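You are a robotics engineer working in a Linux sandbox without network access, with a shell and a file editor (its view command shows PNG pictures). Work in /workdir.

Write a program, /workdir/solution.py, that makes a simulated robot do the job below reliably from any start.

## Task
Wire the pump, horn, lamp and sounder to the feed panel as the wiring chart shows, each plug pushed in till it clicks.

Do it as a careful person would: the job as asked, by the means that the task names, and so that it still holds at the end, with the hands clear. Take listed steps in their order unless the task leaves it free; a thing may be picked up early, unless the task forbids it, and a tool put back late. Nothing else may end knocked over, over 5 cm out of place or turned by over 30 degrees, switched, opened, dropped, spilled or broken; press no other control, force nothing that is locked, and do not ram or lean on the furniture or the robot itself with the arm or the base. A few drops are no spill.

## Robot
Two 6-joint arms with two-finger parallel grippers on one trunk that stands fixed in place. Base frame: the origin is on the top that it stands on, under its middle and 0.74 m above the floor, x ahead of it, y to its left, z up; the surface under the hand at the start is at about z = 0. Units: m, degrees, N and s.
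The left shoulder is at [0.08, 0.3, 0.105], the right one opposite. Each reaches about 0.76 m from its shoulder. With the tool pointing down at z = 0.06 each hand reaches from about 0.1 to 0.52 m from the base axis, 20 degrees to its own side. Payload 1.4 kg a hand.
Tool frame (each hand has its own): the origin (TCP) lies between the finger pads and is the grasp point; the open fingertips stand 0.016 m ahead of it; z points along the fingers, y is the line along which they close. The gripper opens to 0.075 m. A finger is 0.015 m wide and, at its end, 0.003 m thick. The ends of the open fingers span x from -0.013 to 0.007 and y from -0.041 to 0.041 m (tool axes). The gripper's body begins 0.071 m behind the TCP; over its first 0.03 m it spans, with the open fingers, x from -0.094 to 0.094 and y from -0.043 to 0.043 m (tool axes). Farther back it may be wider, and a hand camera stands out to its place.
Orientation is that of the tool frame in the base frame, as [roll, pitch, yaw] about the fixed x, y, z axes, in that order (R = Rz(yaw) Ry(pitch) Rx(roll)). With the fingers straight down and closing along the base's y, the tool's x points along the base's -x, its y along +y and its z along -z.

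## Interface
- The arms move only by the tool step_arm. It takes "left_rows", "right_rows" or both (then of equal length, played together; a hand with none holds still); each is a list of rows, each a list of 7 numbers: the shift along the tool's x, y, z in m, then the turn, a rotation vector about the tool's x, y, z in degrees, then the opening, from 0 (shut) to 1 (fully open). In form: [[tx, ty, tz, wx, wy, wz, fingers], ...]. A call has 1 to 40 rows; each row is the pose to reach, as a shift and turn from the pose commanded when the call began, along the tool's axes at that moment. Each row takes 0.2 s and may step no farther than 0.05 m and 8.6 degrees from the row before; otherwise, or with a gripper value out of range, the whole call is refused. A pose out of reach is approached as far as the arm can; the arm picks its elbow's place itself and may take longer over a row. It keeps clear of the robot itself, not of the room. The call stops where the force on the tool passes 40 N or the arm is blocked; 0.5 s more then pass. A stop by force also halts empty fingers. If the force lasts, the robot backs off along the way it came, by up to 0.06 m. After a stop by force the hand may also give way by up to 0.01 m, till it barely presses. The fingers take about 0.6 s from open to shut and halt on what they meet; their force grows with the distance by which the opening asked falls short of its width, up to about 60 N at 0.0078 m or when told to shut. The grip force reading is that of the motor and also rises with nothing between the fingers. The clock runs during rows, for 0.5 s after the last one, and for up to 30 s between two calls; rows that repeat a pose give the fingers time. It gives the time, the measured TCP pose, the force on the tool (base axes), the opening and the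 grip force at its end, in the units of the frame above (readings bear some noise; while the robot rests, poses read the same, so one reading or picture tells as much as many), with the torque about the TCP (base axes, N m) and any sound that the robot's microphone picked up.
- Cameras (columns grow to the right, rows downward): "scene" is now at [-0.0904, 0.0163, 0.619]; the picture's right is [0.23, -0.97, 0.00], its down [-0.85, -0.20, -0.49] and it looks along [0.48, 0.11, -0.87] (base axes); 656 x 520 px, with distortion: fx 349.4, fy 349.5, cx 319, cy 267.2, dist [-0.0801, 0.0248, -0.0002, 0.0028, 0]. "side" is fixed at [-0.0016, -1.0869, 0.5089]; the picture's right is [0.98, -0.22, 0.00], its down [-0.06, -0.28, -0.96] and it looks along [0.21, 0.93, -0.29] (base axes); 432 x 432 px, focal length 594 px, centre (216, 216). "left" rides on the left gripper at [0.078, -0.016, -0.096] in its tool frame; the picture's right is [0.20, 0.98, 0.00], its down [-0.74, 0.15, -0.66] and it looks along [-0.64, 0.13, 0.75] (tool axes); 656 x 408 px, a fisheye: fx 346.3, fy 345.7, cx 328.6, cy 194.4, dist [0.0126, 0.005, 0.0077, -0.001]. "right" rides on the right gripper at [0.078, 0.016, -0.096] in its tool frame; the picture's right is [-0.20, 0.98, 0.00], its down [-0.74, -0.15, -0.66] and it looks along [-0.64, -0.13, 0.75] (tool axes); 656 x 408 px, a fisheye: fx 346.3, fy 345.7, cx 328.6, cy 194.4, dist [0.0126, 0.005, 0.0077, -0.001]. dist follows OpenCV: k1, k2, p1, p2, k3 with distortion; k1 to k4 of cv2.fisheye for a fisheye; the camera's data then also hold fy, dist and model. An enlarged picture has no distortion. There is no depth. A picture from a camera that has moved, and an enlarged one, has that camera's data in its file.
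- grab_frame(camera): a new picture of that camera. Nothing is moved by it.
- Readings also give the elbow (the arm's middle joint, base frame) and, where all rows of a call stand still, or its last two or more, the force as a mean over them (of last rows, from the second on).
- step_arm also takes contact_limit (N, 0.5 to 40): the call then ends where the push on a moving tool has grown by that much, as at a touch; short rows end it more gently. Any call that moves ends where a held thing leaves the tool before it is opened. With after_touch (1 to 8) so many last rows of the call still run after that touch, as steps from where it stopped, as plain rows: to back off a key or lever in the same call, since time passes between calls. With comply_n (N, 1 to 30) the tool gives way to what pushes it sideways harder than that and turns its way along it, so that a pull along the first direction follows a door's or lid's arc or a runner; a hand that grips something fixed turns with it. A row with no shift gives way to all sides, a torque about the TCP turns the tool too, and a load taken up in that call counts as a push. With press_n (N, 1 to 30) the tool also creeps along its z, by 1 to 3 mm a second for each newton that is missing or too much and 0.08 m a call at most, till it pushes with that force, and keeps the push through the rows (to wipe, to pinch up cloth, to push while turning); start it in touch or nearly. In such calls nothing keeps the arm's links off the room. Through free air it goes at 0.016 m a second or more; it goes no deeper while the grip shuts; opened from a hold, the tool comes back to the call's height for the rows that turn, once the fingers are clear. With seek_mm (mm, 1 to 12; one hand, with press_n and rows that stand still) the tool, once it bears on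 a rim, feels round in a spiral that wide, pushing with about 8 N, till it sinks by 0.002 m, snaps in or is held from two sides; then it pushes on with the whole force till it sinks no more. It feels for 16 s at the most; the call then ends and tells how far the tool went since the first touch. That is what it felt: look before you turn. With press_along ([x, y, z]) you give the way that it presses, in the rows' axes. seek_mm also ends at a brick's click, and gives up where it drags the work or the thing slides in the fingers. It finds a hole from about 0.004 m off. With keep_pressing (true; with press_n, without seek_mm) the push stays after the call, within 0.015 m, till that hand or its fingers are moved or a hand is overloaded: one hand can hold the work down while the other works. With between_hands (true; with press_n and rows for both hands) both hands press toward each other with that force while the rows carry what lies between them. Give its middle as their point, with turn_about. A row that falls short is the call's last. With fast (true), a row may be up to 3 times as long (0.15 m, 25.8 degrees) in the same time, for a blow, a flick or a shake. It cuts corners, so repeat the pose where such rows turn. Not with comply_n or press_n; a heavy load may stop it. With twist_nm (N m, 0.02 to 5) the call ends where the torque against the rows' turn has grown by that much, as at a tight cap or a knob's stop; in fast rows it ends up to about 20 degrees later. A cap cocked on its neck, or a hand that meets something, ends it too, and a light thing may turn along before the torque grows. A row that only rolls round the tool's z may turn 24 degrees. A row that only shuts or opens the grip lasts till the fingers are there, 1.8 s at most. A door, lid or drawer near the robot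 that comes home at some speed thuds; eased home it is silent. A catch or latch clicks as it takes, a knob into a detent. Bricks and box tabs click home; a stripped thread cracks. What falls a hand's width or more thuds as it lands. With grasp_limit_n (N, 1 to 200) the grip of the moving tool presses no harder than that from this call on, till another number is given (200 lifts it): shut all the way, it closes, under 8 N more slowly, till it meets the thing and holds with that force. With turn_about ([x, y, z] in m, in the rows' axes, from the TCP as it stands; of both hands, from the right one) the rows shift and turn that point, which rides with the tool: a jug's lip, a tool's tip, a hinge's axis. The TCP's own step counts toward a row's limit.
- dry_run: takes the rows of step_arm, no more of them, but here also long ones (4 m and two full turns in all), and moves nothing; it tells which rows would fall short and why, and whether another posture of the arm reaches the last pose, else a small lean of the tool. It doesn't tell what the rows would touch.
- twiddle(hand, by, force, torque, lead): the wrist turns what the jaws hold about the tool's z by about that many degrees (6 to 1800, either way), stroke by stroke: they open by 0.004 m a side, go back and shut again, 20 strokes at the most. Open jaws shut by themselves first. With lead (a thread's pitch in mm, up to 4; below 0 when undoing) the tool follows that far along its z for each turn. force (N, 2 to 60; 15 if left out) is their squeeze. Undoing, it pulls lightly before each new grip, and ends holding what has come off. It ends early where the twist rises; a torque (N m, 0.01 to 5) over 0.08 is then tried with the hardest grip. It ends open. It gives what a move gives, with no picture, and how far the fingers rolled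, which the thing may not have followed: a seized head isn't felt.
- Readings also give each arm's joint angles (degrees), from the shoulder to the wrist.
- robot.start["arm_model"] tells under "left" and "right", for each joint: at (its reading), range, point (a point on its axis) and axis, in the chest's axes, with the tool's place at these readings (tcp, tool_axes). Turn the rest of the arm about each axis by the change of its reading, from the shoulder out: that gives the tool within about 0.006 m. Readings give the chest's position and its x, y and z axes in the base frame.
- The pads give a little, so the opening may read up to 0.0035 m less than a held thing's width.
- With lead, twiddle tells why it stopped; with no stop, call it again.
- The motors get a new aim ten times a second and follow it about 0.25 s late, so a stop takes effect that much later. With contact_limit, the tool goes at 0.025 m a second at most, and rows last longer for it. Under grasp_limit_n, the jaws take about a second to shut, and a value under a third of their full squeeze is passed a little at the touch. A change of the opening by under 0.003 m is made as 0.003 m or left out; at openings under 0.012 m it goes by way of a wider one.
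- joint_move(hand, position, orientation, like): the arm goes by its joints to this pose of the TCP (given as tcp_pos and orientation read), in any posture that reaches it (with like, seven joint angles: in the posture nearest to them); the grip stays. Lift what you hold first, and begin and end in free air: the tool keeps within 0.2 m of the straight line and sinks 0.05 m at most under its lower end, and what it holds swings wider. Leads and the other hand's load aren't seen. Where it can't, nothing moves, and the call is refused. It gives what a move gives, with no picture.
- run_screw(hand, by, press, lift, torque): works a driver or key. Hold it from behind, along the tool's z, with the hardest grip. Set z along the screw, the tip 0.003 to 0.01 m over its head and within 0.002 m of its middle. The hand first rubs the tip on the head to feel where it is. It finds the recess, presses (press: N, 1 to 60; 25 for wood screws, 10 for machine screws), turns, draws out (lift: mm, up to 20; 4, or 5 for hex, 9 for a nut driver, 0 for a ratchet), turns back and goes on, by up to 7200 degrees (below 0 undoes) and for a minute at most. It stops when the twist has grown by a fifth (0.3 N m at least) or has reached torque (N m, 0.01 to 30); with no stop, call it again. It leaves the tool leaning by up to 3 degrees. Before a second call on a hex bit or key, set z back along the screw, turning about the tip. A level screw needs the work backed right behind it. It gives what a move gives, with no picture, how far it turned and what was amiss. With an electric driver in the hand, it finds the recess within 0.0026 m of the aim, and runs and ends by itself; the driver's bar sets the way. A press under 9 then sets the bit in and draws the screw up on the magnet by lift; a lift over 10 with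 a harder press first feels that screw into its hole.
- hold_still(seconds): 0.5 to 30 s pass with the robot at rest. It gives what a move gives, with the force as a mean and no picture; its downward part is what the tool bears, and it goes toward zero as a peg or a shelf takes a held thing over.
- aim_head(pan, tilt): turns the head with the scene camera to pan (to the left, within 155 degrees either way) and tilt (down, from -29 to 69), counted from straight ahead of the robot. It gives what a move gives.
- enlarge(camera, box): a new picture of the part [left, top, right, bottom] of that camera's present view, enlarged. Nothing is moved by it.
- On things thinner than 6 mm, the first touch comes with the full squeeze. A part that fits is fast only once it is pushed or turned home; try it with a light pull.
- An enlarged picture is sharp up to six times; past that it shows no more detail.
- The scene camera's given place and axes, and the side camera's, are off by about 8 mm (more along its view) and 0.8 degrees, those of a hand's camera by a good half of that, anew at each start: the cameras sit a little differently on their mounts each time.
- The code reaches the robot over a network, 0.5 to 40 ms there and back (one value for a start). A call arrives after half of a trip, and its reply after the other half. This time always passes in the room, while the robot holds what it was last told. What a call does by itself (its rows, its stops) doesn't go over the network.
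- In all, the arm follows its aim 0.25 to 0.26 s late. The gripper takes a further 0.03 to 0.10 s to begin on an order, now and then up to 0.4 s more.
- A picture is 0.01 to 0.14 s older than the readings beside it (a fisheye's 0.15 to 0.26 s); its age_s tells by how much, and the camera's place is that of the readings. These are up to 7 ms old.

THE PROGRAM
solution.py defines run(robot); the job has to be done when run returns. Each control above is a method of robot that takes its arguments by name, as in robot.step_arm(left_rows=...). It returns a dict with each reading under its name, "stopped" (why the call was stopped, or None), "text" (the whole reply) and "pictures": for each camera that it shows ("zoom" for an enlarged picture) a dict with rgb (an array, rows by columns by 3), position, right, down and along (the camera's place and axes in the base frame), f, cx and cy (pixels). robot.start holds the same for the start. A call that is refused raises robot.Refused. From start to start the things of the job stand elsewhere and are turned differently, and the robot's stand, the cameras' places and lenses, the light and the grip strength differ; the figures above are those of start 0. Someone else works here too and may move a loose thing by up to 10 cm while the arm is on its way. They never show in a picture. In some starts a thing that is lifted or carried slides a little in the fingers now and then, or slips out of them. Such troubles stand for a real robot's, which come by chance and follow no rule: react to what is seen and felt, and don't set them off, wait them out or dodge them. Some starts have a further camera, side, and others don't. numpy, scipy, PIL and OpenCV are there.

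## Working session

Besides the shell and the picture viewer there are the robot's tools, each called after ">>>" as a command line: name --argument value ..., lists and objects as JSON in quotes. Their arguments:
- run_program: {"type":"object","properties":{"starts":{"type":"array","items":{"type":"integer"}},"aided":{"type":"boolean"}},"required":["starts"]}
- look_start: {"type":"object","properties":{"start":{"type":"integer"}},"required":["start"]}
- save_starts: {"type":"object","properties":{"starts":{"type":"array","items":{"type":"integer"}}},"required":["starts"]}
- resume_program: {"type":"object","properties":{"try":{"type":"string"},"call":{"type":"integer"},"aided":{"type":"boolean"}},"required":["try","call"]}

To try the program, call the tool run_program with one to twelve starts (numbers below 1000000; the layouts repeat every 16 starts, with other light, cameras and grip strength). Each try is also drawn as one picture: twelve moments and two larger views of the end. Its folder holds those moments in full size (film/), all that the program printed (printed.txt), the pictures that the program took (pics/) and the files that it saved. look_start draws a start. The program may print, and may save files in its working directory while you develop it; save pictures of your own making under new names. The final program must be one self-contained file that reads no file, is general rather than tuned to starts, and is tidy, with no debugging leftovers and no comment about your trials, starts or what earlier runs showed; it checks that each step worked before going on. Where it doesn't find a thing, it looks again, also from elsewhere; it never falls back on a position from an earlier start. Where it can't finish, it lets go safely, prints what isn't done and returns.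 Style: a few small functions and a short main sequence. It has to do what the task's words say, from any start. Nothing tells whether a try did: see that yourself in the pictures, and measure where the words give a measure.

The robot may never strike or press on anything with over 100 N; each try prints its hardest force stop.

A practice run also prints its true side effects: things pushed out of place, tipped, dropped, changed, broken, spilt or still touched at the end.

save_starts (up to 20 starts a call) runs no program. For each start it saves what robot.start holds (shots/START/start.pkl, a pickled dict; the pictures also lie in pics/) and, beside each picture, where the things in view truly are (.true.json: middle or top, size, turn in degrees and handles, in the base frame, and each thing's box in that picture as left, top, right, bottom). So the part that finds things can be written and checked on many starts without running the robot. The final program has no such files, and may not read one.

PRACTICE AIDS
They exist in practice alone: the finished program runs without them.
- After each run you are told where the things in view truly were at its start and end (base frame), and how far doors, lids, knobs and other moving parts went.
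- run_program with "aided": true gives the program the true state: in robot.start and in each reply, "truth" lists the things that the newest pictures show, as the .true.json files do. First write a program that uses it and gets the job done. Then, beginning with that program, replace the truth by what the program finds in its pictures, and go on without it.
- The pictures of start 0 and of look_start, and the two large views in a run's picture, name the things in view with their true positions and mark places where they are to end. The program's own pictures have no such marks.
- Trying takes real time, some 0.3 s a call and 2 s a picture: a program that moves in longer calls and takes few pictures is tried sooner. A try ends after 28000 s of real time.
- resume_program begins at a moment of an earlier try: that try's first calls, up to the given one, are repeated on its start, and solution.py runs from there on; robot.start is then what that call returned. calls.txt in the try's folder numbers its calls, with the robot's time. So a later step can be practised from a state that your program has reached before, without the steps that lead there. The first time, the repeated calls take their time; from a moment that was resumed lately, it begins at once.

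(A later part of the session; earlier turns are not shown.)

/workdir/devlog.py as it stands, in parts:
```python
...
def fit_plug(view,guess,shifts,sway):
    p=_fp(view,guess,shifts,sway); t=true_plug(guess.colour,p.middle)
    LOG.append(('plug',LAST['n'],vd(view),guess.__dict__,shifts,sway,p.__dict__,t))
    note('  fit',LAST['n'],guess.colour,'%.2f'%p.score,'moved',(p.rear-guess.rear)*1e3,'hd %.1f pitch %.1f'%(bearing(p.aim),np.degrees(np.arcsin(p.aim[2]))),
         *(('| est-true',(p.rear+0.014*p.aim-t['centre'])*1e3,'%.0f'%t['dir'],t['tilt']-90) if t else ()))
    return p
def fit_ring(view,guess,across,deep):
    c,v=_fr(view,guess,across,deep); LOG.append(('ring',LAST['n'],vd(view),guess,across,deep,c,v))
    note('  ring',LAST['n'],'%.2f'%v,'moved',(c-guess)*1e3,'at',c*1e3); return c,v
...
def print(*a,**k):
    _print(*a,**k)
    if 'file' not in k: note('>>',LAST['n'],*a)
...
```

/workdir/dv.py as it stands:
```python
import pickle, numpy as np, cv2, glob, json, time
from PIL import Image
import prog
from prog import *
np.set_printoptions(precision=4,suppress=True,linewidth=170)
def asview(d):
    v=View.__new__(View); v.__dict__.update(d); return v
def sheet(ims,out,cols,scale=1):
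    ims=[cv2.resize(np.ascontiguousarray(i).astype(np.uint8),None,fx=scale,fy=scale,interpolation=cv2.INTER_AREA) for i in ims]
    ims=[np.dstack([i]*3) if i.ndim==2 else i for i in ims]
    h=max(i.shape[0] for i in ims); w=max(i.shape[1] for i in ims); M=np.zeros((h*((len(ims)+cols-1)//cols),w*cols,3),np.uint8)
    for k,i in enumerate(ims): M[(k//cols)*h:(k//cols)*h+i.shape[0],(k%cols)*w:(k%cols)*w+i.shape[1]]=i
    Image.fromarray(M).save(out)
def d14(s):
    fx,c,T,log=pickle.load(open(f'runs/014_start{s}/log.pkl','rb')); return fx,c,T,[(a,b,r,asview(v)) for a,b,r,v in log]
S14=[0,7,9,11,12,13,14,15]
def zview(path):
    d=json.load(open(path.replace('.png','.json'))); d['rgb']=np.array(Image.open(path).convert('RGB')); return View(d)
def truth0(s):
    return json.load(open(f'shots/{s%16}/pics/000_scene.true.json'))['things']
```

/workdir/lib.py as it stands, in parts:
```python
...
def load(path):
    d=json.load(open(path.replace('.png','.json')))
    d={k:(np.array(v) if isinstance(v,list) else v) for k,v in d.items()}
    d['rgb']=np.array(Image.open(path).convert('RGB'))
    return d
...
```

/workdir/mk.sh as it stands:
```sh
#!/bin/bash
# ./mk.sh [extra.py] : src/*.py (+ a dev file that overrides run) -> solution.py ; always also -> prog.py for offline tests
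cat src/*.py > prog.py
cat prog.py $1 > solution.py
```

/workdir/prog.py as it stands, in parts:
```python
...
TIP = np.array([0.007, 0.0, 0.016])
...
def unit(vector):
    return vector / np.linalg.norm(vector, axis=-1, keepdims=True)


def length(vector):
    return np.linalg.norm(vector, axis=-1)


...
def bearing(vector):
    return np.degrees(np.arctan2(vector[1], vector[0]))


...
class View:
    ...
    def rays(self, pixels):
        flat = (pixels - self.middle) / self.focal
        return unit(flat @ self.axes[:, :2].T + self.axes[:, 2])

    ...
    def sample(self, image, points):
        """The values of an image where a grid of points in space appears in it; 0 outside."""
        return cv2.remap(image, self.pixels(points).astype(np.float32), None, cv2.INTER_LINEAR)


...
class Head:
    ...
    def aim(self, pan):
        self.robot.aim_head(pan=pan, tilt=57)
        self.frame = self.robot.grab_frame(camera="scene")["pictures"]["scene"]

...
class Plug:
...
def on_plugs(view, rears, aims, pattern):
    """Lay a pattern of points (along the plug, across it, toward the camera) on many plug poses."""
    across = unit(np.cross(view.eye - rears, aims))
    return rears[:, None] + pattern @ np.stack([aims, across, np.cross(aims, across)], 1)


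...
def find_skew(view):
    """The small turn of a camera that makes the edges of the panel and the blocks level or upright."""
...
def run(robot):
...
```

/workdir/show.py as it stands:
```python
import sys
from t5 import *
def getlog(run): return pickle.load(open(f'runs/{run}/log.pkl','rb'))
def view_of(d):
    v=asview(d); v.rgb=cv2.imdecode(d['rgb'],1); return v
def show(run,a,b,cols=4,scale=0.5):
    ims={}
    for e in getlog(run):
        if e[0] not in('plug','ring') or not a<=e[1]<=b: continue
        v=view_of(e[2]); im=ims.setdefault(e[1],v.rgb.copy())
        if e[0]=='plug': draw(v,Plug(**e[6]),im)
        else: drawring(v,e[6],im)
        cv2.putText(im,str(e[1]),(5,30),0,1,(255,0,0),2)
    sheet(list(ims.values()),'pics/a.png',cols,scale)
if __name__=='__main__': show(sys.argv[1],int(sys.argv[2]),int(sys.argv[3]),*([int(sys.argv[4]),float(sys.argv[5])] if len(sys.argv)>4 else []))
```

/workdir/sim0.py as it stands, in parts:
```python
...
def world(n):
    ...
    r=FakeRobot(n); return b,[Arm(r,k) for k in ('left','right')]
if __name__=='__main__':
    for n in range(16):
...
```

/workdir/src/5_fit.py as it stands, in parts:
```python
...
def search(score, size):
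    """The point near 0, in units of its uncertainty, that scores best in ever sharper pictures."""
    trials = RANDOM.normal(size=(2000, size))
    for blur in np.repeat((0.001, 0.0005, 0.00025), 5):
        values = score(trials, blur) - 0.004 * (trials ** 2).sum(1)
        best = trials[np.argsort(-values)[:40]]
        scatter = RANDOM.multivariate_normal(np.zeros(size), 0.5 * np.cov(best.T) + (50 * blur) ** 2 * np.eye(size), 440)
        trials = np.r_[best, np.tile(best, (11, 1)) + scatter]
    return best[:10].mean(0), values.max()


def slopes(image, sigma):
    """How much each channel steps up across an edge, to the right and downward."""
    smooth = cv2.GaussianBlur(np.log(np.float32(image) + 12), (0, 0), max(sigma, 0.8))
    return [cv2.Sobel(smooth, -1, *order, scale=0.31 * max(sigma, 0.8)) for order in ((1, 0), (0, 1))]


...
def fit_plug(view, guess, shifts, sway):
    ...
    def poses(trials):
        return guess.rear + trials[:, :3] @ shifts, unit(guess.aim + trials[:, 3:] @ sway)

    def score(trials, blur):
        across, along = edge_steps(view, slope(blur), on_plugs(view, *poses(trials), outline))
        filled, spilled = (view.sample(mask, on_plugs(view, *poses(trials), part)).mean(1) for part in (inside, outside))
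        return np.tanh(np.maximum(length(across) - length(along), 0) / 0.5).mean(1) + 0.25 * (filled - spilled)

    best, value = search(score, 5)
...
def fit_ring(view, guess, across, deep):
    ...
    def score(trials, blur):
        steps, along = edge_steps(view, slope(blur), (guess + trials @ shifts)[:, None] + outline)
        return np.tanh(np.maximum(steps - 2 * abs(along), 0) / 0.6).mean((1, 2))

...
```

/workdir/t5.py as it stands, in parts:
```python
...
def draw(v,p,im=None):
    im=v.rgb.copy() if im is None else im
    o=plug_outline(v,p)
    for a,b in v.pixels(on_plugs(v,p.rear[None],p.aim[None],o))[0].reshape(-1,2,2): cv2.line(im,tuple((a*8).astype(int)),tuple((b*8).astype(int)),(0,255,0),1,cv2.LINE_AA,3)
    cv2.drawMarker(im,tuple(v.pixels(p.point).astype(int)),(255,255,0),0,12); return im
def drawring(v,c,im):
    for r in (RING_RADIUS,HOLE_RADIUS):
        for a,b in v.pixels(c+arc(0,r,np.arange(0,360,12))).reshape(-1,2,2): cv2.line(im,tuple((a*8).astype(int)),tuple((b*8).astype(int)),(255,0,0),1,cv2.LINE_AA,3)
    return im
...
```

```bash
cd /workdir && cut -c1-130 runs/017_start3/dev.txt | tail -n +2; grep -v "  fit\|  ring" runs/017_start15/dev.txt | cut -c1-150 | tail -n +2
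```

```text
DO 28 plug_in brown left (0.0055, -10, 35, 0) [358.  300.3   7.4] 90 -> the device of row 3 0s
  fit 31 brown 0.87 moved [ 2.2 10.7 -8.3] hd 86.5 pitch 2.2 | est-true [-2.4  5.5 -5.2] 90 0
  fit 33 brown 0.90 moved [ 0.8 -1.7  2.1] hd 86.8 pitch 1.7 | est-true [-1.7  3.8 -3.2] 90 0
  fit 35 brown 0.89 moved [ 1.4 -2.7  0.9] hd 87.0 pitch 1.4 | est-true [-0.3  1.1 -2.3] 90 0
  fit 42 brown 0.88 moved [-2.3  0.8 -0.4] hd 86.8 pitch 1.5 | est-true [-2.6  1.9 -2.7] 90 0
  skew 46 [-2.5  0.6  2.6]
  fit 47 brown 0.74 moved [-1.3  0.9 -0. ] hd 3.2 pitch -1.6 | est-true [ 4.   2.6 -0.7] 3 -1
  ring 47 0.54 moved [12.6 10.  -6.7] at [430.8 283.   31.5]
  fit 52 brown 0.51 moved [ 1.7  0.6 -0.8] hd 1.7 pitch -5.7 | est-true [ 5.4  3.2 -3. ] 0 1
  ring 52 0.23 moved [ 0.9 -0.4  1.1] at [431.7 282.6  32.6]
  fit 55 brown 0.58 moved [-1.  -0.4  0.5] hd 2.9 pitch -10.5 | est-true [ 4.8  1.7 -4.6] 0 1
  ring 55 0.15 moved [ 1.6 -0.7 -0.4] at [433.4 281.9  32.2]
   # 68 [] stopped in row 3 (left hand): the arm was blocked; the commanded pose is now the measured one
  PUSH 55 7 False
  skew 71 [-0.2  0.9  1.2]
  fit 72 brown 0.59 moved [ 0.8  0.2 -0. ] hd 3.2 pitch 2.8 | est-true [ 6.3  4.1 -1.1] -3 11
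  ring 72 0.90 moved [-5.   3.   1.3] at [428.4 284.9  33.5]
  fit 77 brown 0.61 moved [ 0.2  0.1 -0.1] hd 0.5 pitch -3.3 | est-true [ 6.7  4.1 -3.3] -5 9
  ring 77 0.19 moved [-0.4 -0.7 -0.1] at [428.  284.3  33.5]
>> 77 Starting afresh: the socket's ring is not in view.
>> 90 Giving up: the left arm fell short of its aim.
>> 90 Not done: orange plug in feed 1, orange plug in the device of row 1, grey plug in feed 2, grey plug in the device of row 2, 
DO 28 move_plug orange left (0.018, 0, 25, 0) [298.  337.7   7.4] 90 -> [305.1 366.8   7.4] 70 1s
DO 60 plug_in orange left (0.0055, 0, 35, 0) [302.2 365.3   7.4] 68 -> the device of row 1 0s
  skew 78 [2.  2.  0.4]
  PUSH 87 33 False
  skew 129 [ 0.   0.1 -0.4]
   # 164 [] stopped in row 1 (left hand): the arm was blocked; the commanded pose is now the measured one
  PUSH 138 20 False
  skew 167 [-0.2 -0.   0. ]
>> 168 Starting afresh: the orange plug has slid in the fingers.
DO 185 move_plug brown right (0.004, 0, 25, -12) [360.1 105.6   7.4] 75 -> [334.5  95.    7.4] 15 3s
DO 214 plug_in brown left (0.0055, -20, 35, 0) [329.8 125.5   7.4] 60 -> the device of row 3 0s
  skew 231 [0.3 0.2 0.4]
   # 249 ['heard: snap'] None
  PUSH 240 4 True
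DO 257 plug_in brown left (0.0055, 0, 35, 0) [ 285.  -126.4    7.4] -75 -> feed 3 0s
  skew 275 [3.  1.1 0.1]
  PUSH 284 33 False
  skew 326 [ 0.1 -0.2  0. ]
  PUSH 335 33 False
  skew 377 [ 0.1 -0.   0.1]
  PUSH 386 33 False
>> 426 Starting afresh: the brown plug did not click into feed 3.
DO 443 plug_in orange left (0.0055, 0, 35, 0) [305.  181.2   7.4] 7 -> the device of row 1 2s
  skew 464 [2.  1.8 0.2]
   # 489 ['heard: snap'] None
  PUSH 473 11 True
DO 497 plug_in brown left (0.0055, 0, 35, 0) [283.8 -60.7   7.4] -53 -> feed 3 2s
  skew 517 [ 2.9  1.1 -0.2]
  PUSH 526 33 False
  skew 568 [ 0.2 -0.2 -0.1]
  PUSH 577 33 False
  skew 619 [-0.   0.   0.8]
  PUSH 628 33 False
>> 668 Starting afresh: the brown plug did not click into feed 3.
DO 685 move_plug purple left (0.004, 0, 25, 0) [ 226.9 -216.2    7.4] -90 -> [ 329.6 -182.6    7.4] -50 4s
DO 715 plug_in purple right (0.0055, 0, 35, 0) [ 320.2 -186.8    7.4] -45 -> the device of row 4 0s
  skew 735 [-1.2 -1.8  0.9]
   # 754 ['heard: snap'] None
  PUSH 744 5 True
DO 762 move_plug brown right (0.018, 0, 10, 0) [ 270.6 -127.2    7.4] -75 -> [268.6 -65.    7.4] -55 2s
DO 792 plug_in brown left (0.0055, 0, 35, 0) [272.8 -85.    7.4] -83 -> feed 3 3s
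  skew 812 [3.  1.1 0.3]
  PUSH 821 33 False
  skew 863 [ 0.   0.2 -0.9]
  PUSH 872 33 False
  skew 914 [0.  0.  0.8]
>> 915 Starting afresh: the socket's ring is not in view.
DO 932 move_plug brown right (0.011, 0, 25, 0) [302.4 -54.5   7.4] -30 -> [333.  -54.5   7.4] -30 3s
DO 978 plug_in purple right (0.0055, 0, 35, 0) [ 372.6 -334.7    7.4] 7 -> feed 4 0s
>> 981 Starting afresh: the purple lead is not where it was seen.
DO 1003 pull_cable brown left (0, 180, 20, 0) [266.2  -8.6   2.2] 132 -> [170.1  19.1   2.2] 132 3s
DO 1037 move_plug orange right (0.018, 0, 25, 0) [ 266.7 -196.2    7.4] -67 -> [ 305.7 -196.2    7.4] -67 3s
DO 1066 plug_in orange right (0.0055, 0, 35, 0) [ 299.7 -201.1    7.4] -60 -> feed 1 2s
  skew 1083 [ 1.  -0.1 -0.2]
  PUSH 1092 33 False
  skew 1134 [-0.3  0.1 -1.2]
  PUSH 1143 33 False
  skew 1185 [ 0.  -0.2 -0.7]
  PUSH 1194 33 False
>> 1234 Starting afresh: the orange plug did not click into feed 1.
DO 1248 move_plug purple right (0.018, 0, 25, 0) [188.8  83.8   7.4] 105 -> [276.1  -6.2   7.4] 105 2s
DO 1280 plug_in purple right (0.0055, 0, 35, 0) [286.3  -0.5   7.4] 68 -> feed 4 0s
  skew 1299 [ 1.  -1.1  1. ]
   # 1318 ['heard: snap'] None
  PUSH 1308 5 True
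DO 1326 pull_cable orange right (0, 180, 20, 0) [ 287.2 -123.4    2.2] 150 -> [217.3 -51.9   2.2] 150 2s
DO 1350 move_plug grey left (0.004, 0, 40, -12) [ 133.  -231.2    7.4] -90 -> [ 269.6 -257.6    7.4] -50 1s
>> 1365 Starting afresh: the fingers did not get round the grey plug.
DO 1371 move_plug orange right (0.018, 0, 25, 0) [ 262.9 -118.7    7.4] -30 -> [ 293.  -148.7    7.4] -30 3s
DO 1404 plug_in orange right (0.0055, 0, 35, 0) [ 286.3 -154.8    7.4] -38 -> feed 1 1s
  skew 1423 [ 1.  -0.4 -0.3]
   # 1446 ['heard: snap'] None
  PUSH 1432 9 True
DO 1454 plug_in brown left (0.0055, 0, 35, 0) [231.7 -63.6   7.4] -67 -> feed 3 3s
  skew 1473 [ 3.   1.2 -0.3]
   # 1494 ['heard: snap'] None
  PUSH 1482 7 True
DO 1502 pull_cable grey right (0, 0, 20, 0) [129.2 -97.1   2.2] 84 -> [170.8  -6.2   2.2] 84 2s
>> 1504 Starting afresh: the right arm fell short of its aim.
DO 1510 move_plug grey left (0.004, 0, 40, -12) [ 133.  -230.2    7.4] -90 -> [ 285.1 -289.2    7.4] -70 1s
>> 1525 Starting afresh: the fingers did not get round the grey plug.
DO 1531 pull_cable grey left (0, 180, 20, 0) [ 128.1 -135.6    2.2] 96 -> [161.  -41.2   2.2] 96 2s
DO 1561 move_plug grey left (0.004, 0, 25, 0) [ 167.1 -136.7    7.4] -90 -> [ 273.  -159.2    7.4] -30 2s
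DO 1593 plug_in grey right (0.0055, 0, 35, 0) [ 264.2 -164.5    7.4] -38 -> the device of row 2 0s
  skew 1610 [ 0.2 -2.1  1.1]
   # 1643 [] stopped in row 3 (right hand): the arm was blocked; the commanded pose is now the measured one
  PUSH 1619 18 False
  skew 1646 [ 0.1  0.1 -0.3]
>> 1652 Starting afresh: the grey plug has slid in the fingers.
   # 1661 [] stopped in row 2 (right hand): the force on the tool passed its limit at 56 N (the readings are from after the stop); the commanded pose 
>> 1661 Giving up: the right arm was stopped: stopped in row 2 (right hand): the force on the tool passed its limit at 56 N (the readings are from aft
>> 1661 Not done: grey plug in feed 2, grey plug in the device of row 2
```

```bash
cd /workdir && cat > t9.py <<'E'
# per line-up summary: est vs true of held plug relative to ring, and state at the end of the push
from show import *
import sys
from sim0 import world
def rel(run):
    L=getlog(run); b,_=world(int(run.split('start')[1])); steps={e[1]:e[3] for e in L if e[0]=='step'}
    out=''
    for i,e in enumerate(L):
        if e[0]=='ring' and L[i-1][0]=='plug':
            p=Plug(**L[i-1][6]); t=L[i-1][7]; s=min([s for s in b.sockets if s.colour==p.colour],key=lambda s:length(s.place-t['centre']))
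            err=((p.rear+.014*p.aim-e[6])-(t['centre']-s.place))*1e3
            out+=' [%4.1f %4.1f %4.1f p%3.0f/%2d]'%(*err,np.degrees(p.aim[2]),t['tilt']-90)
        if e[0]=='push':
            def tr(n):
                t=min([t for t in steps[n]['truth'] if t['name']==e[4]+' plug'],key=lambda t:length(s.place-t['centre'])); return '(%d,%d,%d|%d)'%(*((t['centre']-s.place)*1e3+[15,0,0]).round(),t['tilt']-90)
            print(e[1],e[4][0],s.name[:5],out,tr(e[1]+4),tr(e[2]-1),e[2]-e[1]-6,'OK' if e[3] else '--'); out=''
        if e[0]=='skew': out=''
for r in sys.argv[1:]: rel(r)
E
python t9.py 017_start3 017_start15; python show.py 017_start3 47 77 3 0.8
```

```text
55 b pump  [-1.8 -0.4  2.8 p -2/-1] [-1.4  0.6 -0.7 p -6/ 1] [-3.6 -0.3 -1.8 p-10/ 1] (-10,-2,4|1) (-9,-2,6|-1) 7 --
87 o horn  [ 3.2  1.8 -2.0 p -7/-2] [ 5.7  1.8 -3.7 p -0/ 4] [ 3.8  0.9 -0.1 p  6/ 4] (-15,-2,-2|4) (-9,-4,-5|9) 33 --
138 o horn  [ 4.9  1.5  0.1 p  8/ 5] [ 4.3  2.1 -1.9 p -1/-3] [ 5.2  2.2 -2.6 p -1/-3] (-17,-3,3|-3) (-10,-4,3|-4) 20 --
240 b pump  [-4.9  0.6  0.3 p -0/-2] [-5.2  0.1  0.1 p -1/-2] [-7.3 -0.2  1.0 p -1/-2] (-8,0,-1|-4) (-1,1,0|-2) 4 OK
284 b feed3  [-0.7  0.9  0.8 p -6/-1] [ 4.9  1.9 -0.9 p  6/ 5] [ 5.4  2.0 -1.4 p  6/ 5] (-15,-4,-1|6) (-9,-7,-4|5) 33 --
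335 b feed3  [ 6.9  2.1 -2.7 p -4/ 1] [ 5.1  1.6 -0.5 p  5/ 4] [ 3.5  1.8 -1.0 p  6/ 5] (-14,-4,-1|5) (-10,-4,-5|4) 33 --
386 b feed3  [ 3.9  1.8 -0.2 p  2/ 1] [ 5.4  1.5 -2.8 p  0/-2] [ 4.5  1.2 -1.5 p  0/-2] (-16,-2,2|-2) (-5,1,0|-2) 33 --
473 o horn  [-0.3  0.9 -1.3 p -6/-1] [-1.6  0.3 -1.1 p -2/ 3] [-0.9  0.9 -2.2 p -2/ 3] (-11,-2,3|3) (0,0,-2|2) 11 OK
526 b feed3  [ 1.1  0.6 -1.1 p -7/-1] [ 6.5  2.4 -0.9 p  6/ 5] [ 3.4  1.8 -0.7 p  6/ 5] (-15,-3,-3|6) (-9,-7,-4|6) 33 --
577 b feed3  [ 0.9  1.3  1.2 p  2/ 1] [ 3.6  1.6 -0.7 p -0/-2] [ 4.6  2.3 -2.0 p -0/-2] (-16,-2,1|-2) (-10,-5,-1|-2) 33 --
628 b feed3  [ 6.5  1.2 -2.2 p  1/-1] [ 5.8  1.5 -1.4 p  1/-1] [ 5.1  1.1 -1.1 p  1/-1] (-16,-2,1|-1) (-9,-7,-2|-2) 33 --
744 p sound  [ 2.2 -0.5  1.1 p -1/ 0] [ 0.1 -0.4  0.6 p -0/ 1] [-1.1 -0.9  0.1 p -1/ 1] (-10,1,0|1) (0,0,-1|0) 5 OK
821 b feed3  [ 1.5  1.2 -1.4 p -6/-1] [ 1.2  1.8  0.4 p  4/ 5] [ 3.2  1.0 -0.4 p  7/ 5] (-14,-2,-2|6) (-9,-7,-5|6) 33 --
872 b feed3  [ 6.1  2.5 -1.0 p  1/ 0] [ 3.8  2.3 -1.0 p  0/-1] [ 3.8  2.4 -0.3 p  0/-1] (-15,-3,1|-1) (-9,-6,-2|-2) 33 --
1092 o feed1  [ 7.5 -0.1 -0.7 p  2/ 0] [ 6.1  0.8 -1.0 p -0/-2] [ 6.6 -0.3 -1.5 p -1/-2] (-18,0,2|-2) (-9,6,0|-2) 33 --
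1143 o feed1  [ 5.3  1.5 -1.9 p -5/-1] [ 5.9  1.8  0.1 p  5/ 4] [ 3.4  1.2  0.7 p  6/ 4] (-15,-1,-3|4) (-4,-1,-3|5) 33 --
1194 o feed1  [ 1.8  2.2 -1.2 p -6/-1] [ 3.9  2.5 -0.0 p  5/ 4] [ 4.1  1.8 -0.3 p  5/ 4] (-15,-2,-2|4) (-4,-2,-3|4) 33 --
1308 p feed4  [ 0.3 -0.0  1.3 p  1/ 1] [-0.9 -1.0  0.9 p -0/ 0] [-1.0 -1.0  1.0 p -0/ 0] (-10,0,-1|-1) (0,0,-1|-1) 5 OK
1432 o feed1  [ 3.5  0.2 -0.5 p -2/ 1] [ 4.4 -0.0 -1.6 p -1/ 3] [ 1.0  0.7  0.7 p  3/ 3] (-12,-1,-2|3) (-1,-1,-2|3) 9 OK
1482 b feed3  [ 3.3  1.4 -1.6 p -6/-3] [ 5.0  2.4 -0.4 p  4/ 3] [ 2.0  1.5 -0.3 p  4/ 3] (-14,-1,-2|3) (0,0,-2|4) 7 OK
1619 g lamp  [ 2.5 -1.0  0.3 p  3/ 2] [ 2.4 -0.8 -4.3 p -8/-2] [ 5.0 -0.7 -5.4 p-17/-1] (-15,1,13|-1) (-9,2,11|-2) 18 --
```

View /workdir/pics/a.png

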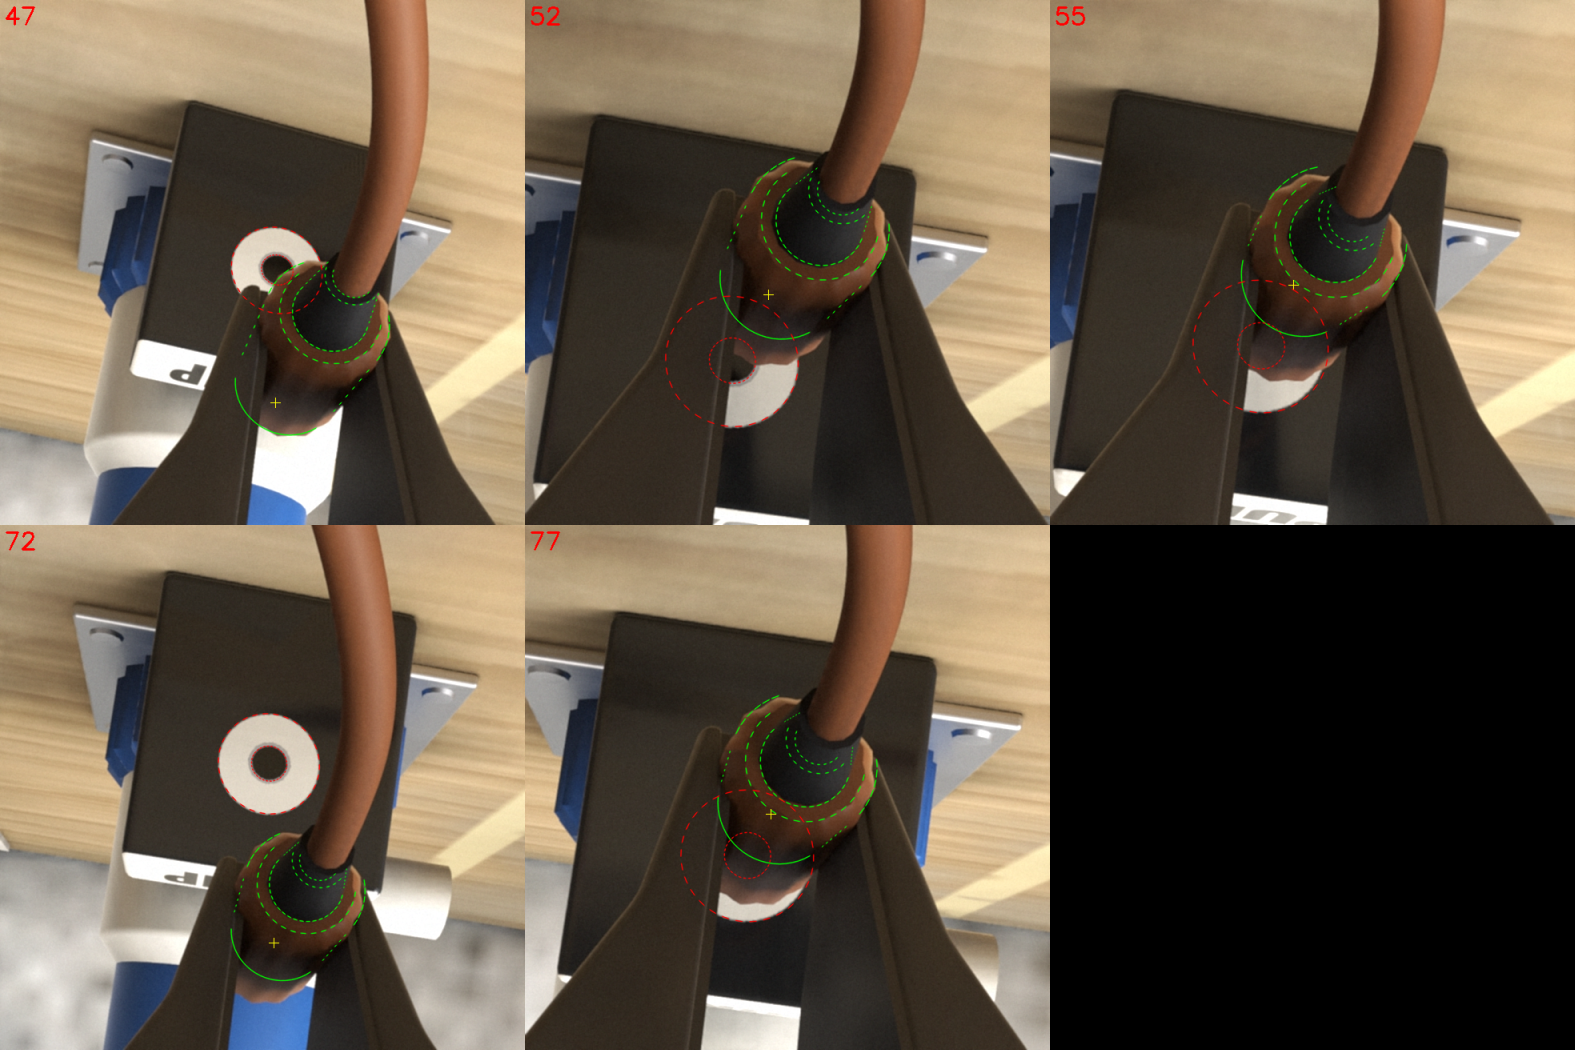

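```bash
cd /workdir && cat > bm.py <<'E'
# benchmark of in-hand plug + ring fits on logged pictures
from show import *
from sim0 import world
import sys, os, multiprocessing as mp
def collect(runs):
    D=[]
    for run in runs:
        L=getlog(run); b,_=world(int(run.split('start')[1])); k=0
        for i,e in enumerate(L):
            if e[0]=='step': r=e[3]
            if e[0]=='skew': k=0
            if e[0]=='ring' and L[i-1][0]=='plug' and L[i-1][7]:
                p=L[i-1]; t=p[7]; s=min([s for s in b.sockets if s.colour==p[3]['colour']],key=lambda s:length(s.place-t['centre']))
                D.append(dict(run=run,n=e[1],k=k,view=e[2],guess=p[3],shifts=p[4],sway=p[5],ring=e[3],across=e[4],deep=e[5],t=t,s=s.place)); k+=1
    return D
def one(d):
    v=view_of(d['view']); p=prog.fit_plug(v,Plug(**d['guess']),d['shifts']*[[1.5],[1.5],[1.5]],d['sway']*1.5); c,seen=prog.fit_ring(v,d['ring'],d['across'],max(d['deep'],.005))
    return p,c,seen
def report(D,R,verbose=False):
    E=np.array([[*((p.rear+.014*p.aim-c)-(d['t']['centre']-d['s']))*1e3,np.degrees(p.aim[2])-(d['t']['tilt']-90),bearing(p.aim),p.score,seen,d['k']] for d,(p,c,seen) in zip(D,R)])
    for k in range(3):
        e=E[E[:,7]==k,:7]; print(k,len(e),'median',np.median(e,0).round(2),'std',e.std(0)[:4].round(1),'bad pitch',(abs(e[:,3])>2.5).sum())
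    if verbose:
        for d,e in zip(D,E):
            if abs(e[3])>2.5 or abs(e[2])>1.8 or abs(e[1])>1.8 or verbose>1: print(d['run'],d['n'],d['guess']['colour'],e.round(2))
    return E
def pics(D,R,idx,cols=4,scale=.6):
    ims=[]
    for i in idx:
        v=view_of(D[i]['view']); im=draw(v,R[i][0]); drawring(v,R[i][1],im); cv2.putText(im,str(D[i]['n']),(5,30),0,1,(255,0,0),2); ims.append(im)
    sheet(ims,'pics/a.png',cols,scale)
if __name__=='__main__':
    cv2.setNumThreads(1)
    D=collect(sys.argv[1].split(',')); t=time.time()
    with mp.Pool(2) as P: R=P.map(one,D)
    E=report(D,R,int(sys.argv[2])); pickle.dump((D,R,E),open('bm.pkl','wb')); print('%.0fs'%(time.time()-t))
E
export OMP_NUM_THREADS=1; python bm.py 017_start3,017_start15 0
python - <<'E'
def sub(path,a,b):
    s=open(path).read(); assert s.count(a)==1,(path,a,s.count(a)); open(path,'w').write(s.replace(a,b))
sub('src/5_fit.py','''    smooth = cv2.GaussianBlur(np.log(np.float32(image) + 12), (0, 0), max(sigma, 0.8))
    return [cv2.Sobel(smooth, -1, *order, scale=0.31 * max(sigma, 0.8)) for order in ((1, 0), (0, 1))]
''','''    sigma = max(sigma, 0.8)
    smooth = cv2.GaussianBlur(np.float32(image), (0, 0), sigma)
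    right, down = (np.atleast_3d(cv2.Sobel(smooth, -1, *order, scale=0.31 * sigma)) for order in ((1, 0), (0, 1)))
    nearby = cv2.dilate(np.sqrt((right ** 2 + down ** 2).sum(2)), np.ones((int(3 * sigma) | 1,) * 2))
    return np.array([right, down]) / (nearby[..., None] + 20)
''')
sub('src/5_fit.py','(0.001, 0.0005, 0.00025), 5)','(0.0008, 0.0004, 0.0002, 0.0001), 4)')
sub('src/5_fit.py','''        filled, spilled = (view.sample(mask, on_plugs(view, *poses(trials), part)).mean(1) for part in (inside, outside))
        return np.tanh(np.maximum(length(across) - length(along), 0) / 0.5).mean(1) + 0.25 * (filled - spilled)
''','''        return np.maximum(length(across) - length(along), 0).mean(1)
''')
sub('src/5_fit.py','''np.tanh(np.maximum(steps - 2 * abs(along), 0) / 0.6).mean((1, 2))''','''np.maximum(steps - abs(along), 0).mean((1, 2))''')
E
./mk.sh devlog.py; python bm.py 017_start3,017_start15 1
```

```text
0 24 median [ 2.91  1.07 -0.45 -3.94  0.36  0.68  0.56] std [2.8 0.9 1.6 4.7] bad pitch 14
1 22 median [ 2.52  1.41 -0.72  0.89  0.69  0.77  0.35] std [2.7 1.1 1.4 4.6] bad pitch 6
2 21 median [ 1.62  1.06 -0.26  1.08  0.75  0.78  0.34] std [3.2 1.  1.  3.2] bad pitch 2
16s
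0 24 median [-0.27  0.42  1.35 -0.45 -0.5   0.31  0.43] std [2.4 0.8 1.3 4.2] bad pitch 5
1 22 median [-0.35  0.59  0.6  -0.25  0.    0.34  0.23] std [1.5 0.7 1.  1.9] bad pitch 3
2 21 median [-0.91  0.35  0.67 -0.21 -0.02  0.34  0.22] std [2.4 0.9 0.9 1.8] bad pitch 5
017_start3 47 brown [-1.24 -0.31  2.48 -0.39  3.39  0.33  0.4   0.  ]
017_start3 55 brown [-8.49 -1.15  1.67 -3.43  1.97  0.27  0.12  2.  ]
017_start3 72 brown [ 0.68 -1.54  1.62 -5.15  2.13  0.23  0.66  0.  ]
017_start3 77 brown [ 1.12 -0.54 -0.16 -7.5  -0.98  0.23  0.13  1.  ]
017_start15 84 orange [ 0.68  0.68 -1.02 -3.72 -1.16  0.32  0.24  1.  ]
017_start15 87 orange [-5.22 -0.81  2.65  5.   -1.8   0.36  0.17  2.  ]
017_start15 237 brown [-3.21  0.82 -2.84 -3.13  0.92  0.16  0.26  1.  ]
017_start15 240 brown [-4.36  1.6  -1.87 -3.3   2.54  0.18  0.23  2.  ]
017_start15 327 brown [ 0.84  0.66  2.34  5.15 -0.54  0.28  0.44  0.  ]
017_start15 736 purple [-1.99 -0.08  2.3  -1.6  -0.47  0.38  0.61  0.  ]
017_start15 744 purple [-4.45 -0.42  0.61 -2.57  1.52  0.42  0.2   2.  ]
017_start15 915 brown [-2.09  0.22  2.2   0.86 -0.43  0.29  0.15  0.  ]
017_start15 1092 orange [-0.46 -0.34  0.51 -2.83 -1.06  0.34  0.27  2.  ]
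017_start15 1135 orange [ 5.9   2.17 -1.01 -2.11  0.21  0.3   0.23  0.  ]
017_start15 1140 orange [-1.71  2.03  2.17 -0.16 -1.36  0.34  0.16  1.  ]
017_start15 1143 orange [-0.69  1.58  1.93 -0.21 -0.23  0.44  0.18  2.  ]
017_start15 1186 orange [ 2.13  2.4  -0.19 -3.59 -1.36  0.35  0.28  0.  ]
017_start15 1191 orange [-1.61  2.75  1.47 -0.34  0.45  0.43  0.17  1.  ]
017_start15 1194 orange [-0.63  2.27  1.18 -0.47  0.63  0.44  0.22  2.  ]
017_start15 1300 purple [-1.43  0.4   2.01 -0.09  2.3   0.41  0.57  0.  ]
017_start15 1424 orange [-0.57  0.95  2.13 -0.51 -1.2   0.46  0.62  0.  ]
017_start15 1474 brown [ 0.61  0.44  0.02 -4.47 -0.23  0.24  0.41  0.  ]
017_start15 1619 grey [-1.57  0.35  1.82  0.5   0.96  0.4   0.18  2.  ]
017_start15 1647 grey [ -4.5   -0.2   -3.29 -19.01   0.18   0.25   0.58   0.  ]
18s
```

```bash
cd /workdir && cat > bp.py <<'E'
from bm import *
D,R,E=pickle.load(open('bm.pkl','rb')); want=[int(a) for a in sys.argv[1].split(',')]
pics(D,R,[i for i,d in enumerate(D) if d['n'] in want],int(sys.argv[2]),float(sys.argv[3]))
E
python bp.py 77,87,237,744,1135,1191,1647,1619 4 0.72
```

```text
(no output)
```

View /workdir/pics/a.png

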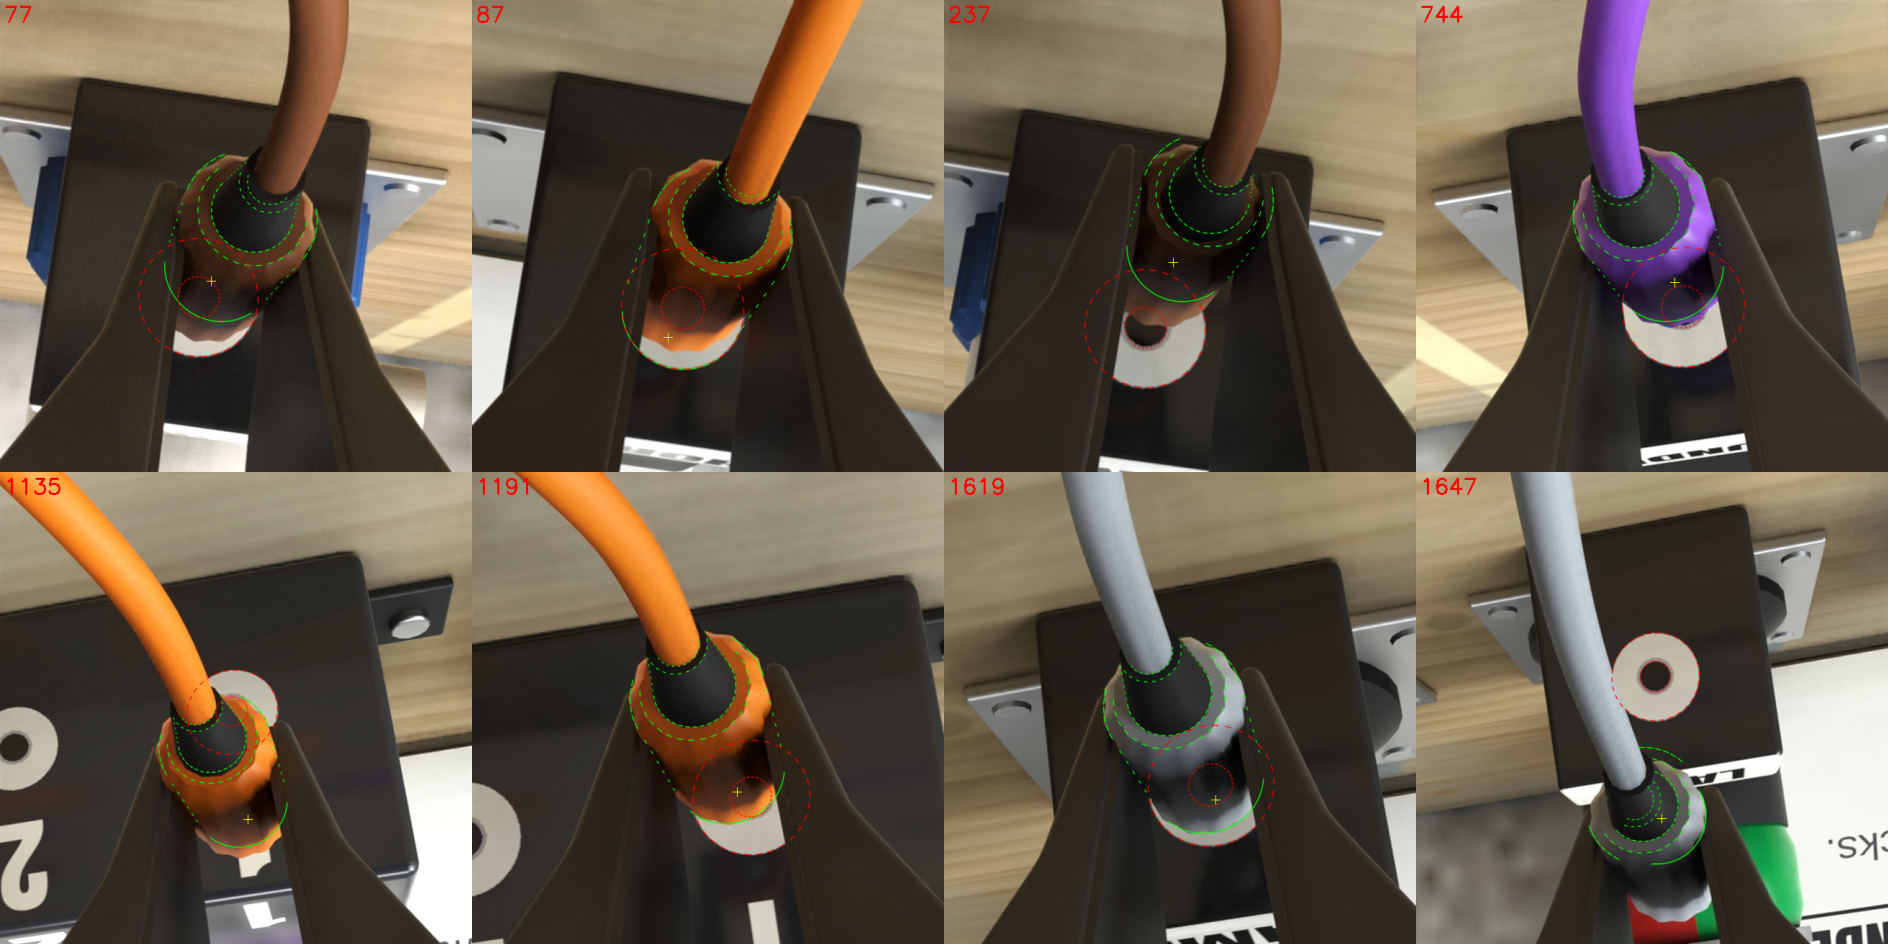

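```bash
cd /workdir && cat > t10.py <<'E'
from show import *
import sys
ims=[]
for e in getlog(sys.argv[1]):
    if e[0]=='skew' and e[1] in [int(a) for a in sys.argv[2].split(',')]:
        v=view_of(e[2]); R=find_skew(v); print(e[1],[Rotation.from_matrix(find_skew(v)).as_rotvec(degrees=True).round(1) for _ in range(3)])
        ends = cv2.createLineSegmentDetector().detect(cv2.cvtColor(v.rgb, cv2.COLOR_RGB2GRAY))[0].reshape(-1, 2, 2); ends = ends[length(ends[:, 0] - ends[:, 1]) > 20]
        n=unit(np.cross(v.rays(ends[:,0]),v.rays(ends[:,1])))@R.T; im=v.rgb.copy()
        for (a,b),k in zip(ends.astype(int),n):
            j=abs(k).argmin(); cv2.line(im,tuple(a),tuple(b),[(0,255,255),(255,0,0),(0,255,0)][j] if abs(k[j])<0.006 else (0,0,255),2 if abs(k[j])<0.006 else 1)
        ims.append(im)
sheet(ims,'pics/a.png',3,0.9)
E
python t10.py 017_start15 1083,1134,735
```

```text
735 [array([-1.2, -1.8,  0.9]), array([-1.2, -1.8,  0.9]), array([-1.2, -1.8,  0.9])]
1083 [array([ 1. , -0.3, -0.3]), array([ 1. , -0.3, -0.3]), array([ 1. , -0.2, -0.3])]
1134 [array([-0.3,  0.2, -1.6]), array([-0.3,  0.1, -1.5]), array([-0.5,  0.6, -0.8])]
```

View /workdir/pics/a.png

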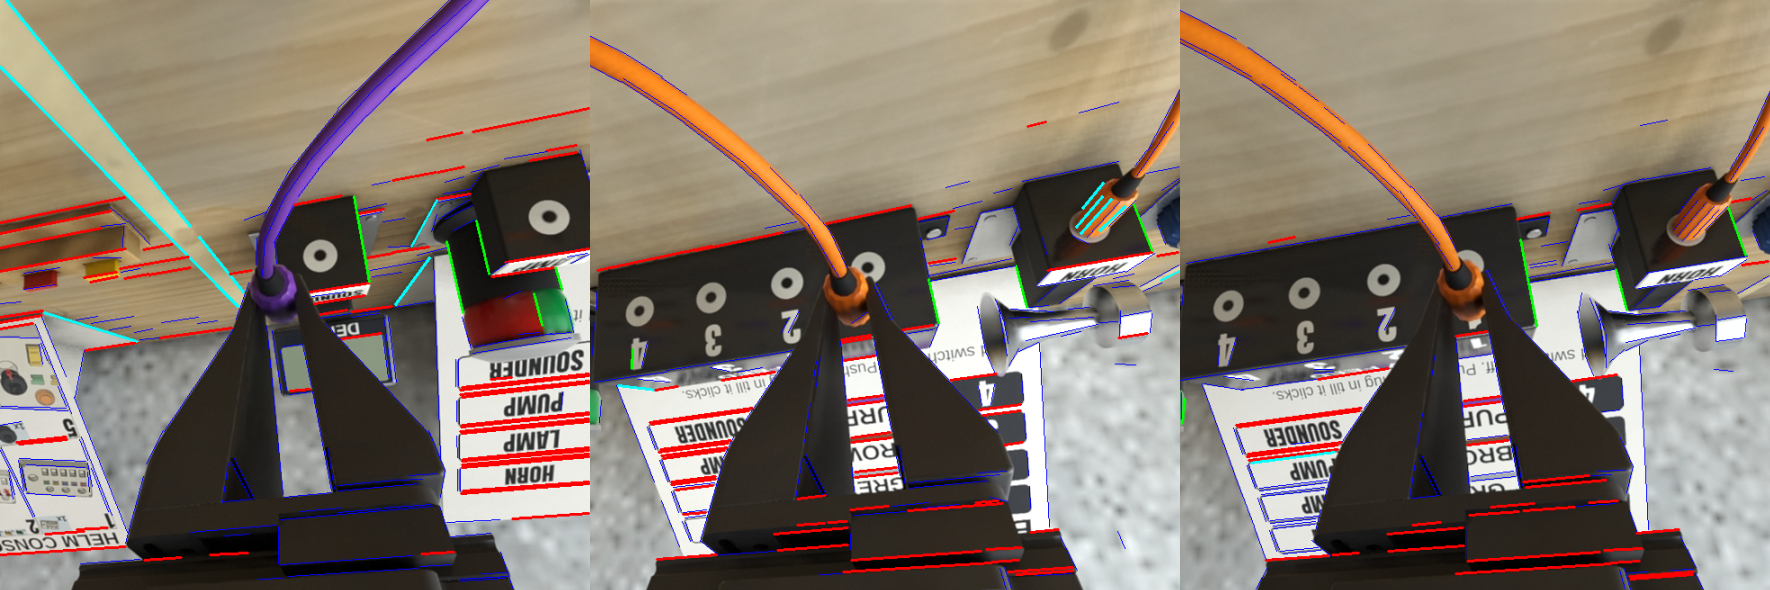

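```bash
cd /workdir && cat > t11.py <<'E'
from show import *
from sim0 import world
import sys
def trace(run,only=None):
    L=getlog(run); steps={e[1]:e for e in L if e[0]=='step'}; b,arms=world(int(run.split('start')[1]))
    for e in L:
        if e[0]!='push': continue
        n='left' if 'left_rows' in steps[e[1]+1][2] else 'right'; arm=arms[n=='right']
        def meas(k):
            r=steps[k][3]; return np.array(r[n+'_tcp_pos']),Rotation.from_euler('xyz',r[n+'_orientation'],degrees=True).as_matrix()
        p,A=meas(e[1]+1); best=None
        for k in range(e[1]+2,e[2]+1):
            row=np.array(steps[k][2][n+'_rows'][-1]); p=p+A@row[:3]; A=A@Rotation.from_rotvec(row[3:6],degrees=True).as_matrix(); q,B=meas(k); r=steps[k][3]
            cur=(length(p-q)*1e3,np.degrees(Rotation.from_matrix(A.T@B).magnitude()),r[n+'_contact_force'],k-e[1]-5,bool(r['stopped']))
            if only==e[1]: print(k,'%.0f mm %.0f deg'%cur[:2],cur[2],((q+B@TIP)*1e3).round(1),[(t['centre'],t['tilt']) for t in r['truth'] if t['name']==e[4]+' plug' and length(q-t['centre'])<.04])
            if best is None or cur[0]>best[0]: best=cur
        if not only: print(e[1],n[0],e[3],'%.0f mm %.0f deg'%best[:2],*best[2:],'blocked' if steps[e[2]][3]['stopped'] else '')
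if __name__=='__main__':
    if len(sys.argv)>2: trace(sys.argv[1],int(sys.argv[2]))
    else: trace(sys.argv[1])
E
python t11.py 017_start3; python t11.py 017_start15; python t11.py 017_start15 386 | sed -n '5,30p'
```

```text
55 l False 109 mm 25 deg [-1.1, -1.0, 0.1] 8 True blocked
87 l False 84 mm 20 deg [-20.3, 6.9, -10.2] 33 False 
138 l False 97 mm 24 deg [-3.0, -0.6, -1.4] 21 True blocked
240 l True 58 mm 13 deg [-16.2, 0.8, -6.3] 4 False 
284 l False 68 mm 18 deg [-23.3, 11.3, -7.7] 33 False 
335 l False 70 mm 19 deg [-24.4, 11.5, -9.2] 33 False 
386 l False 78 mm 19 deg [-32.4, 12.1, -6.9] 33 False 
473 l True 85 mm 20 deg [-21.8, 7.4, -10.2] 10 False 
526 l False 67 mm 18 deg [-23.1, 11.3, -7.6] 33 False 
577 l False 74 mm 19 deg [-24.6, 10.2, -8.1] 33 False 
628 l False 74 mm 19 deg [-25.2, 10.8, -7.9] 33 False 
744 r True 57 mm 13 deg [-10.5, -0.3, -2.1] 5 False 
821 l False 67 mm 18 deg [-25.2, 9.4, -7.3] 33 False 
872 l False 75 mm 19 deg [-24.0, 8.5, -7.5] 25 False 
1092 r False 73 mm 19 deg [-17.1, 9.5, -1.4] 33 False 
1143 r False 67 mm 18 deg [-18.3, 7.6, 1.1] 33 False 
1194 r False 70 mm 19 deg [-18.9, 4.5, -1.1] 33 False 
1308 r True 46 mm 12 deg [-14.3, -4.6, -3.5] 5 False 
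1432 r True 64 mm 17 deg [-19.6, -0.3, 2.0] 9 False 
1482 l True 54 mm 14 deg [-21.1, 12.2, -0.2] 7 False 
1619 r False 104 mm 25 deg [-1.5, 0.0, -1.4] 19 True blocked
392 5 mm 2 deg [-5.5, 4.7, -0.1] [346.3 -67.5  37.6] [([0.35, -0.057, 0.036], 88)]
393 16 mm 4 deg [-10.0, 5.6, -1.1] [347.5 -66.9  37.4] [([0.35, -0.057, 0.036], 88)]
394 25 mm 7 deg [-8.3, 0.9, 1.7] [348.2 -66.   37.4] [([0.35, -0.056, 0.036], 88)]
395 34 mm 9 deg [-10.1, 1.8, 2.1] [348.7 -65.8  37.4] [([0.35, -0.056, 0.036], 88)]
396 43 mm 11 deg [-15.9, 10.3, 0.2] [349.5 -65.5  37.6] [([0.35, -0.056, 0.036], 88)]
397 49 mm 13 deg [-8.8, -2.0, 2.4] [354.3 -62.6  37.1] [([0.355, -0.053, 0.035], 88)]
398 60 mm 15 deg [-20.1, 6.4, -0.7] [356.7 -62.   37.1] [([0.356, -0.054, 0.035], 88)]
399 70 mm 17 deg [-24.5, 7.6, -1.2] [357.9 -61.3  37. ] [([0.356, -0.054, 0.035], 88)]
400 75 mm 19 deg [-30.6, 10.6, -2.4] [358.4 -61.   37.3] [([0.356, -0.054, 0.035], 88)]
401 75 mm 19 deg [-31.1, 13.5, -3.5] [358.3 -61.2  37.2] [([0.356, -0.054, 0.035], 88)]
402 75 mm 19 deg [-31.1, 12.7, -2.8] [358.3 -61.2  37.2] [([0.356, -0.054, 0.035], 88)]
403 75 mm 19 deg [-29.1, 10.4, 0.7] [358.2 -61.1  37. ] [([0.356, -0.054, 0.035], 88)]
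404 75 mm 19 deg [-28.9, 9.3, 0.0] [358.2 -61.1  37. ] [([0.356, -0.054, 0.035], 88)]
405 75 mm 19 deg [-23.0, -0.2, 4.0] [358.3 -60.9  37.2] [([0.356, -0.054, 0.035], 88)]
406 75 mm 19 deg [-23.0, -1.3, 4.8] [358.3 -60.9  37.2] [([0.356, -0.054, 0.035], 88)]
407 75 mm 19 deg [-24.3, 1.8, 1.5] [358.3 -60.9  37.4] [([0.356, -0.054, 0.035], 88)]
408 76 mm 19 deg [-26.6, 5.3, -1.6] [358.4 -61.   37.6] [([0.356, -0.054, 0.035], 88)]
409 76 mm 19 deg [-30.8, 15.0, -3.9] [358.1 -61.4  37.4] [([0.355, -0.054, 0.035], 88)]
410 76 mm 19 deg [-28.2, 10.8, -2.3] [357.9 -61.4  37.2] [([0.355, -0.054, 0.035], 88)]
411 75 mm 19 deg [-22.5, 3.3, 5.5] [357.8 -61.2  36.9] [([0.355, -0.054, 0.035], 88)]
412 74 mm 19 deg [-20.3, -4.9, 10.5] [358.  -60.8  36.8] [([0.356, -0.054, 0.035], 88)]
413 74 mm 19 deg [-19.6, -8.2, 7.6] [358.4 -60.5  37.1] [([0.356, -0.053, 0.035], 88)]
414 75 mm 19 deg [-21.8, -8.1, 6.4] [358.9 -60.2  37.3] [([0.356, -0.053, 0.035], 88)]
415 76 mm 19 deg [-32.9, 10.9, -3.3] [358.9 -60.7  37.4] [([0.356, -0.053, 0.035], 88)]
416 77 mm 19 deg [-33.5, 12.6, -5.5] [358.5 -61.   37.5] [([0.355, -0.054, 0.035], 88)]
417 77 mm 19 deg [-31.4, 13.4, -3.0] [358.1 -61.4  37.3] [([0.355, -0.054, 0.035], 87)]
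```

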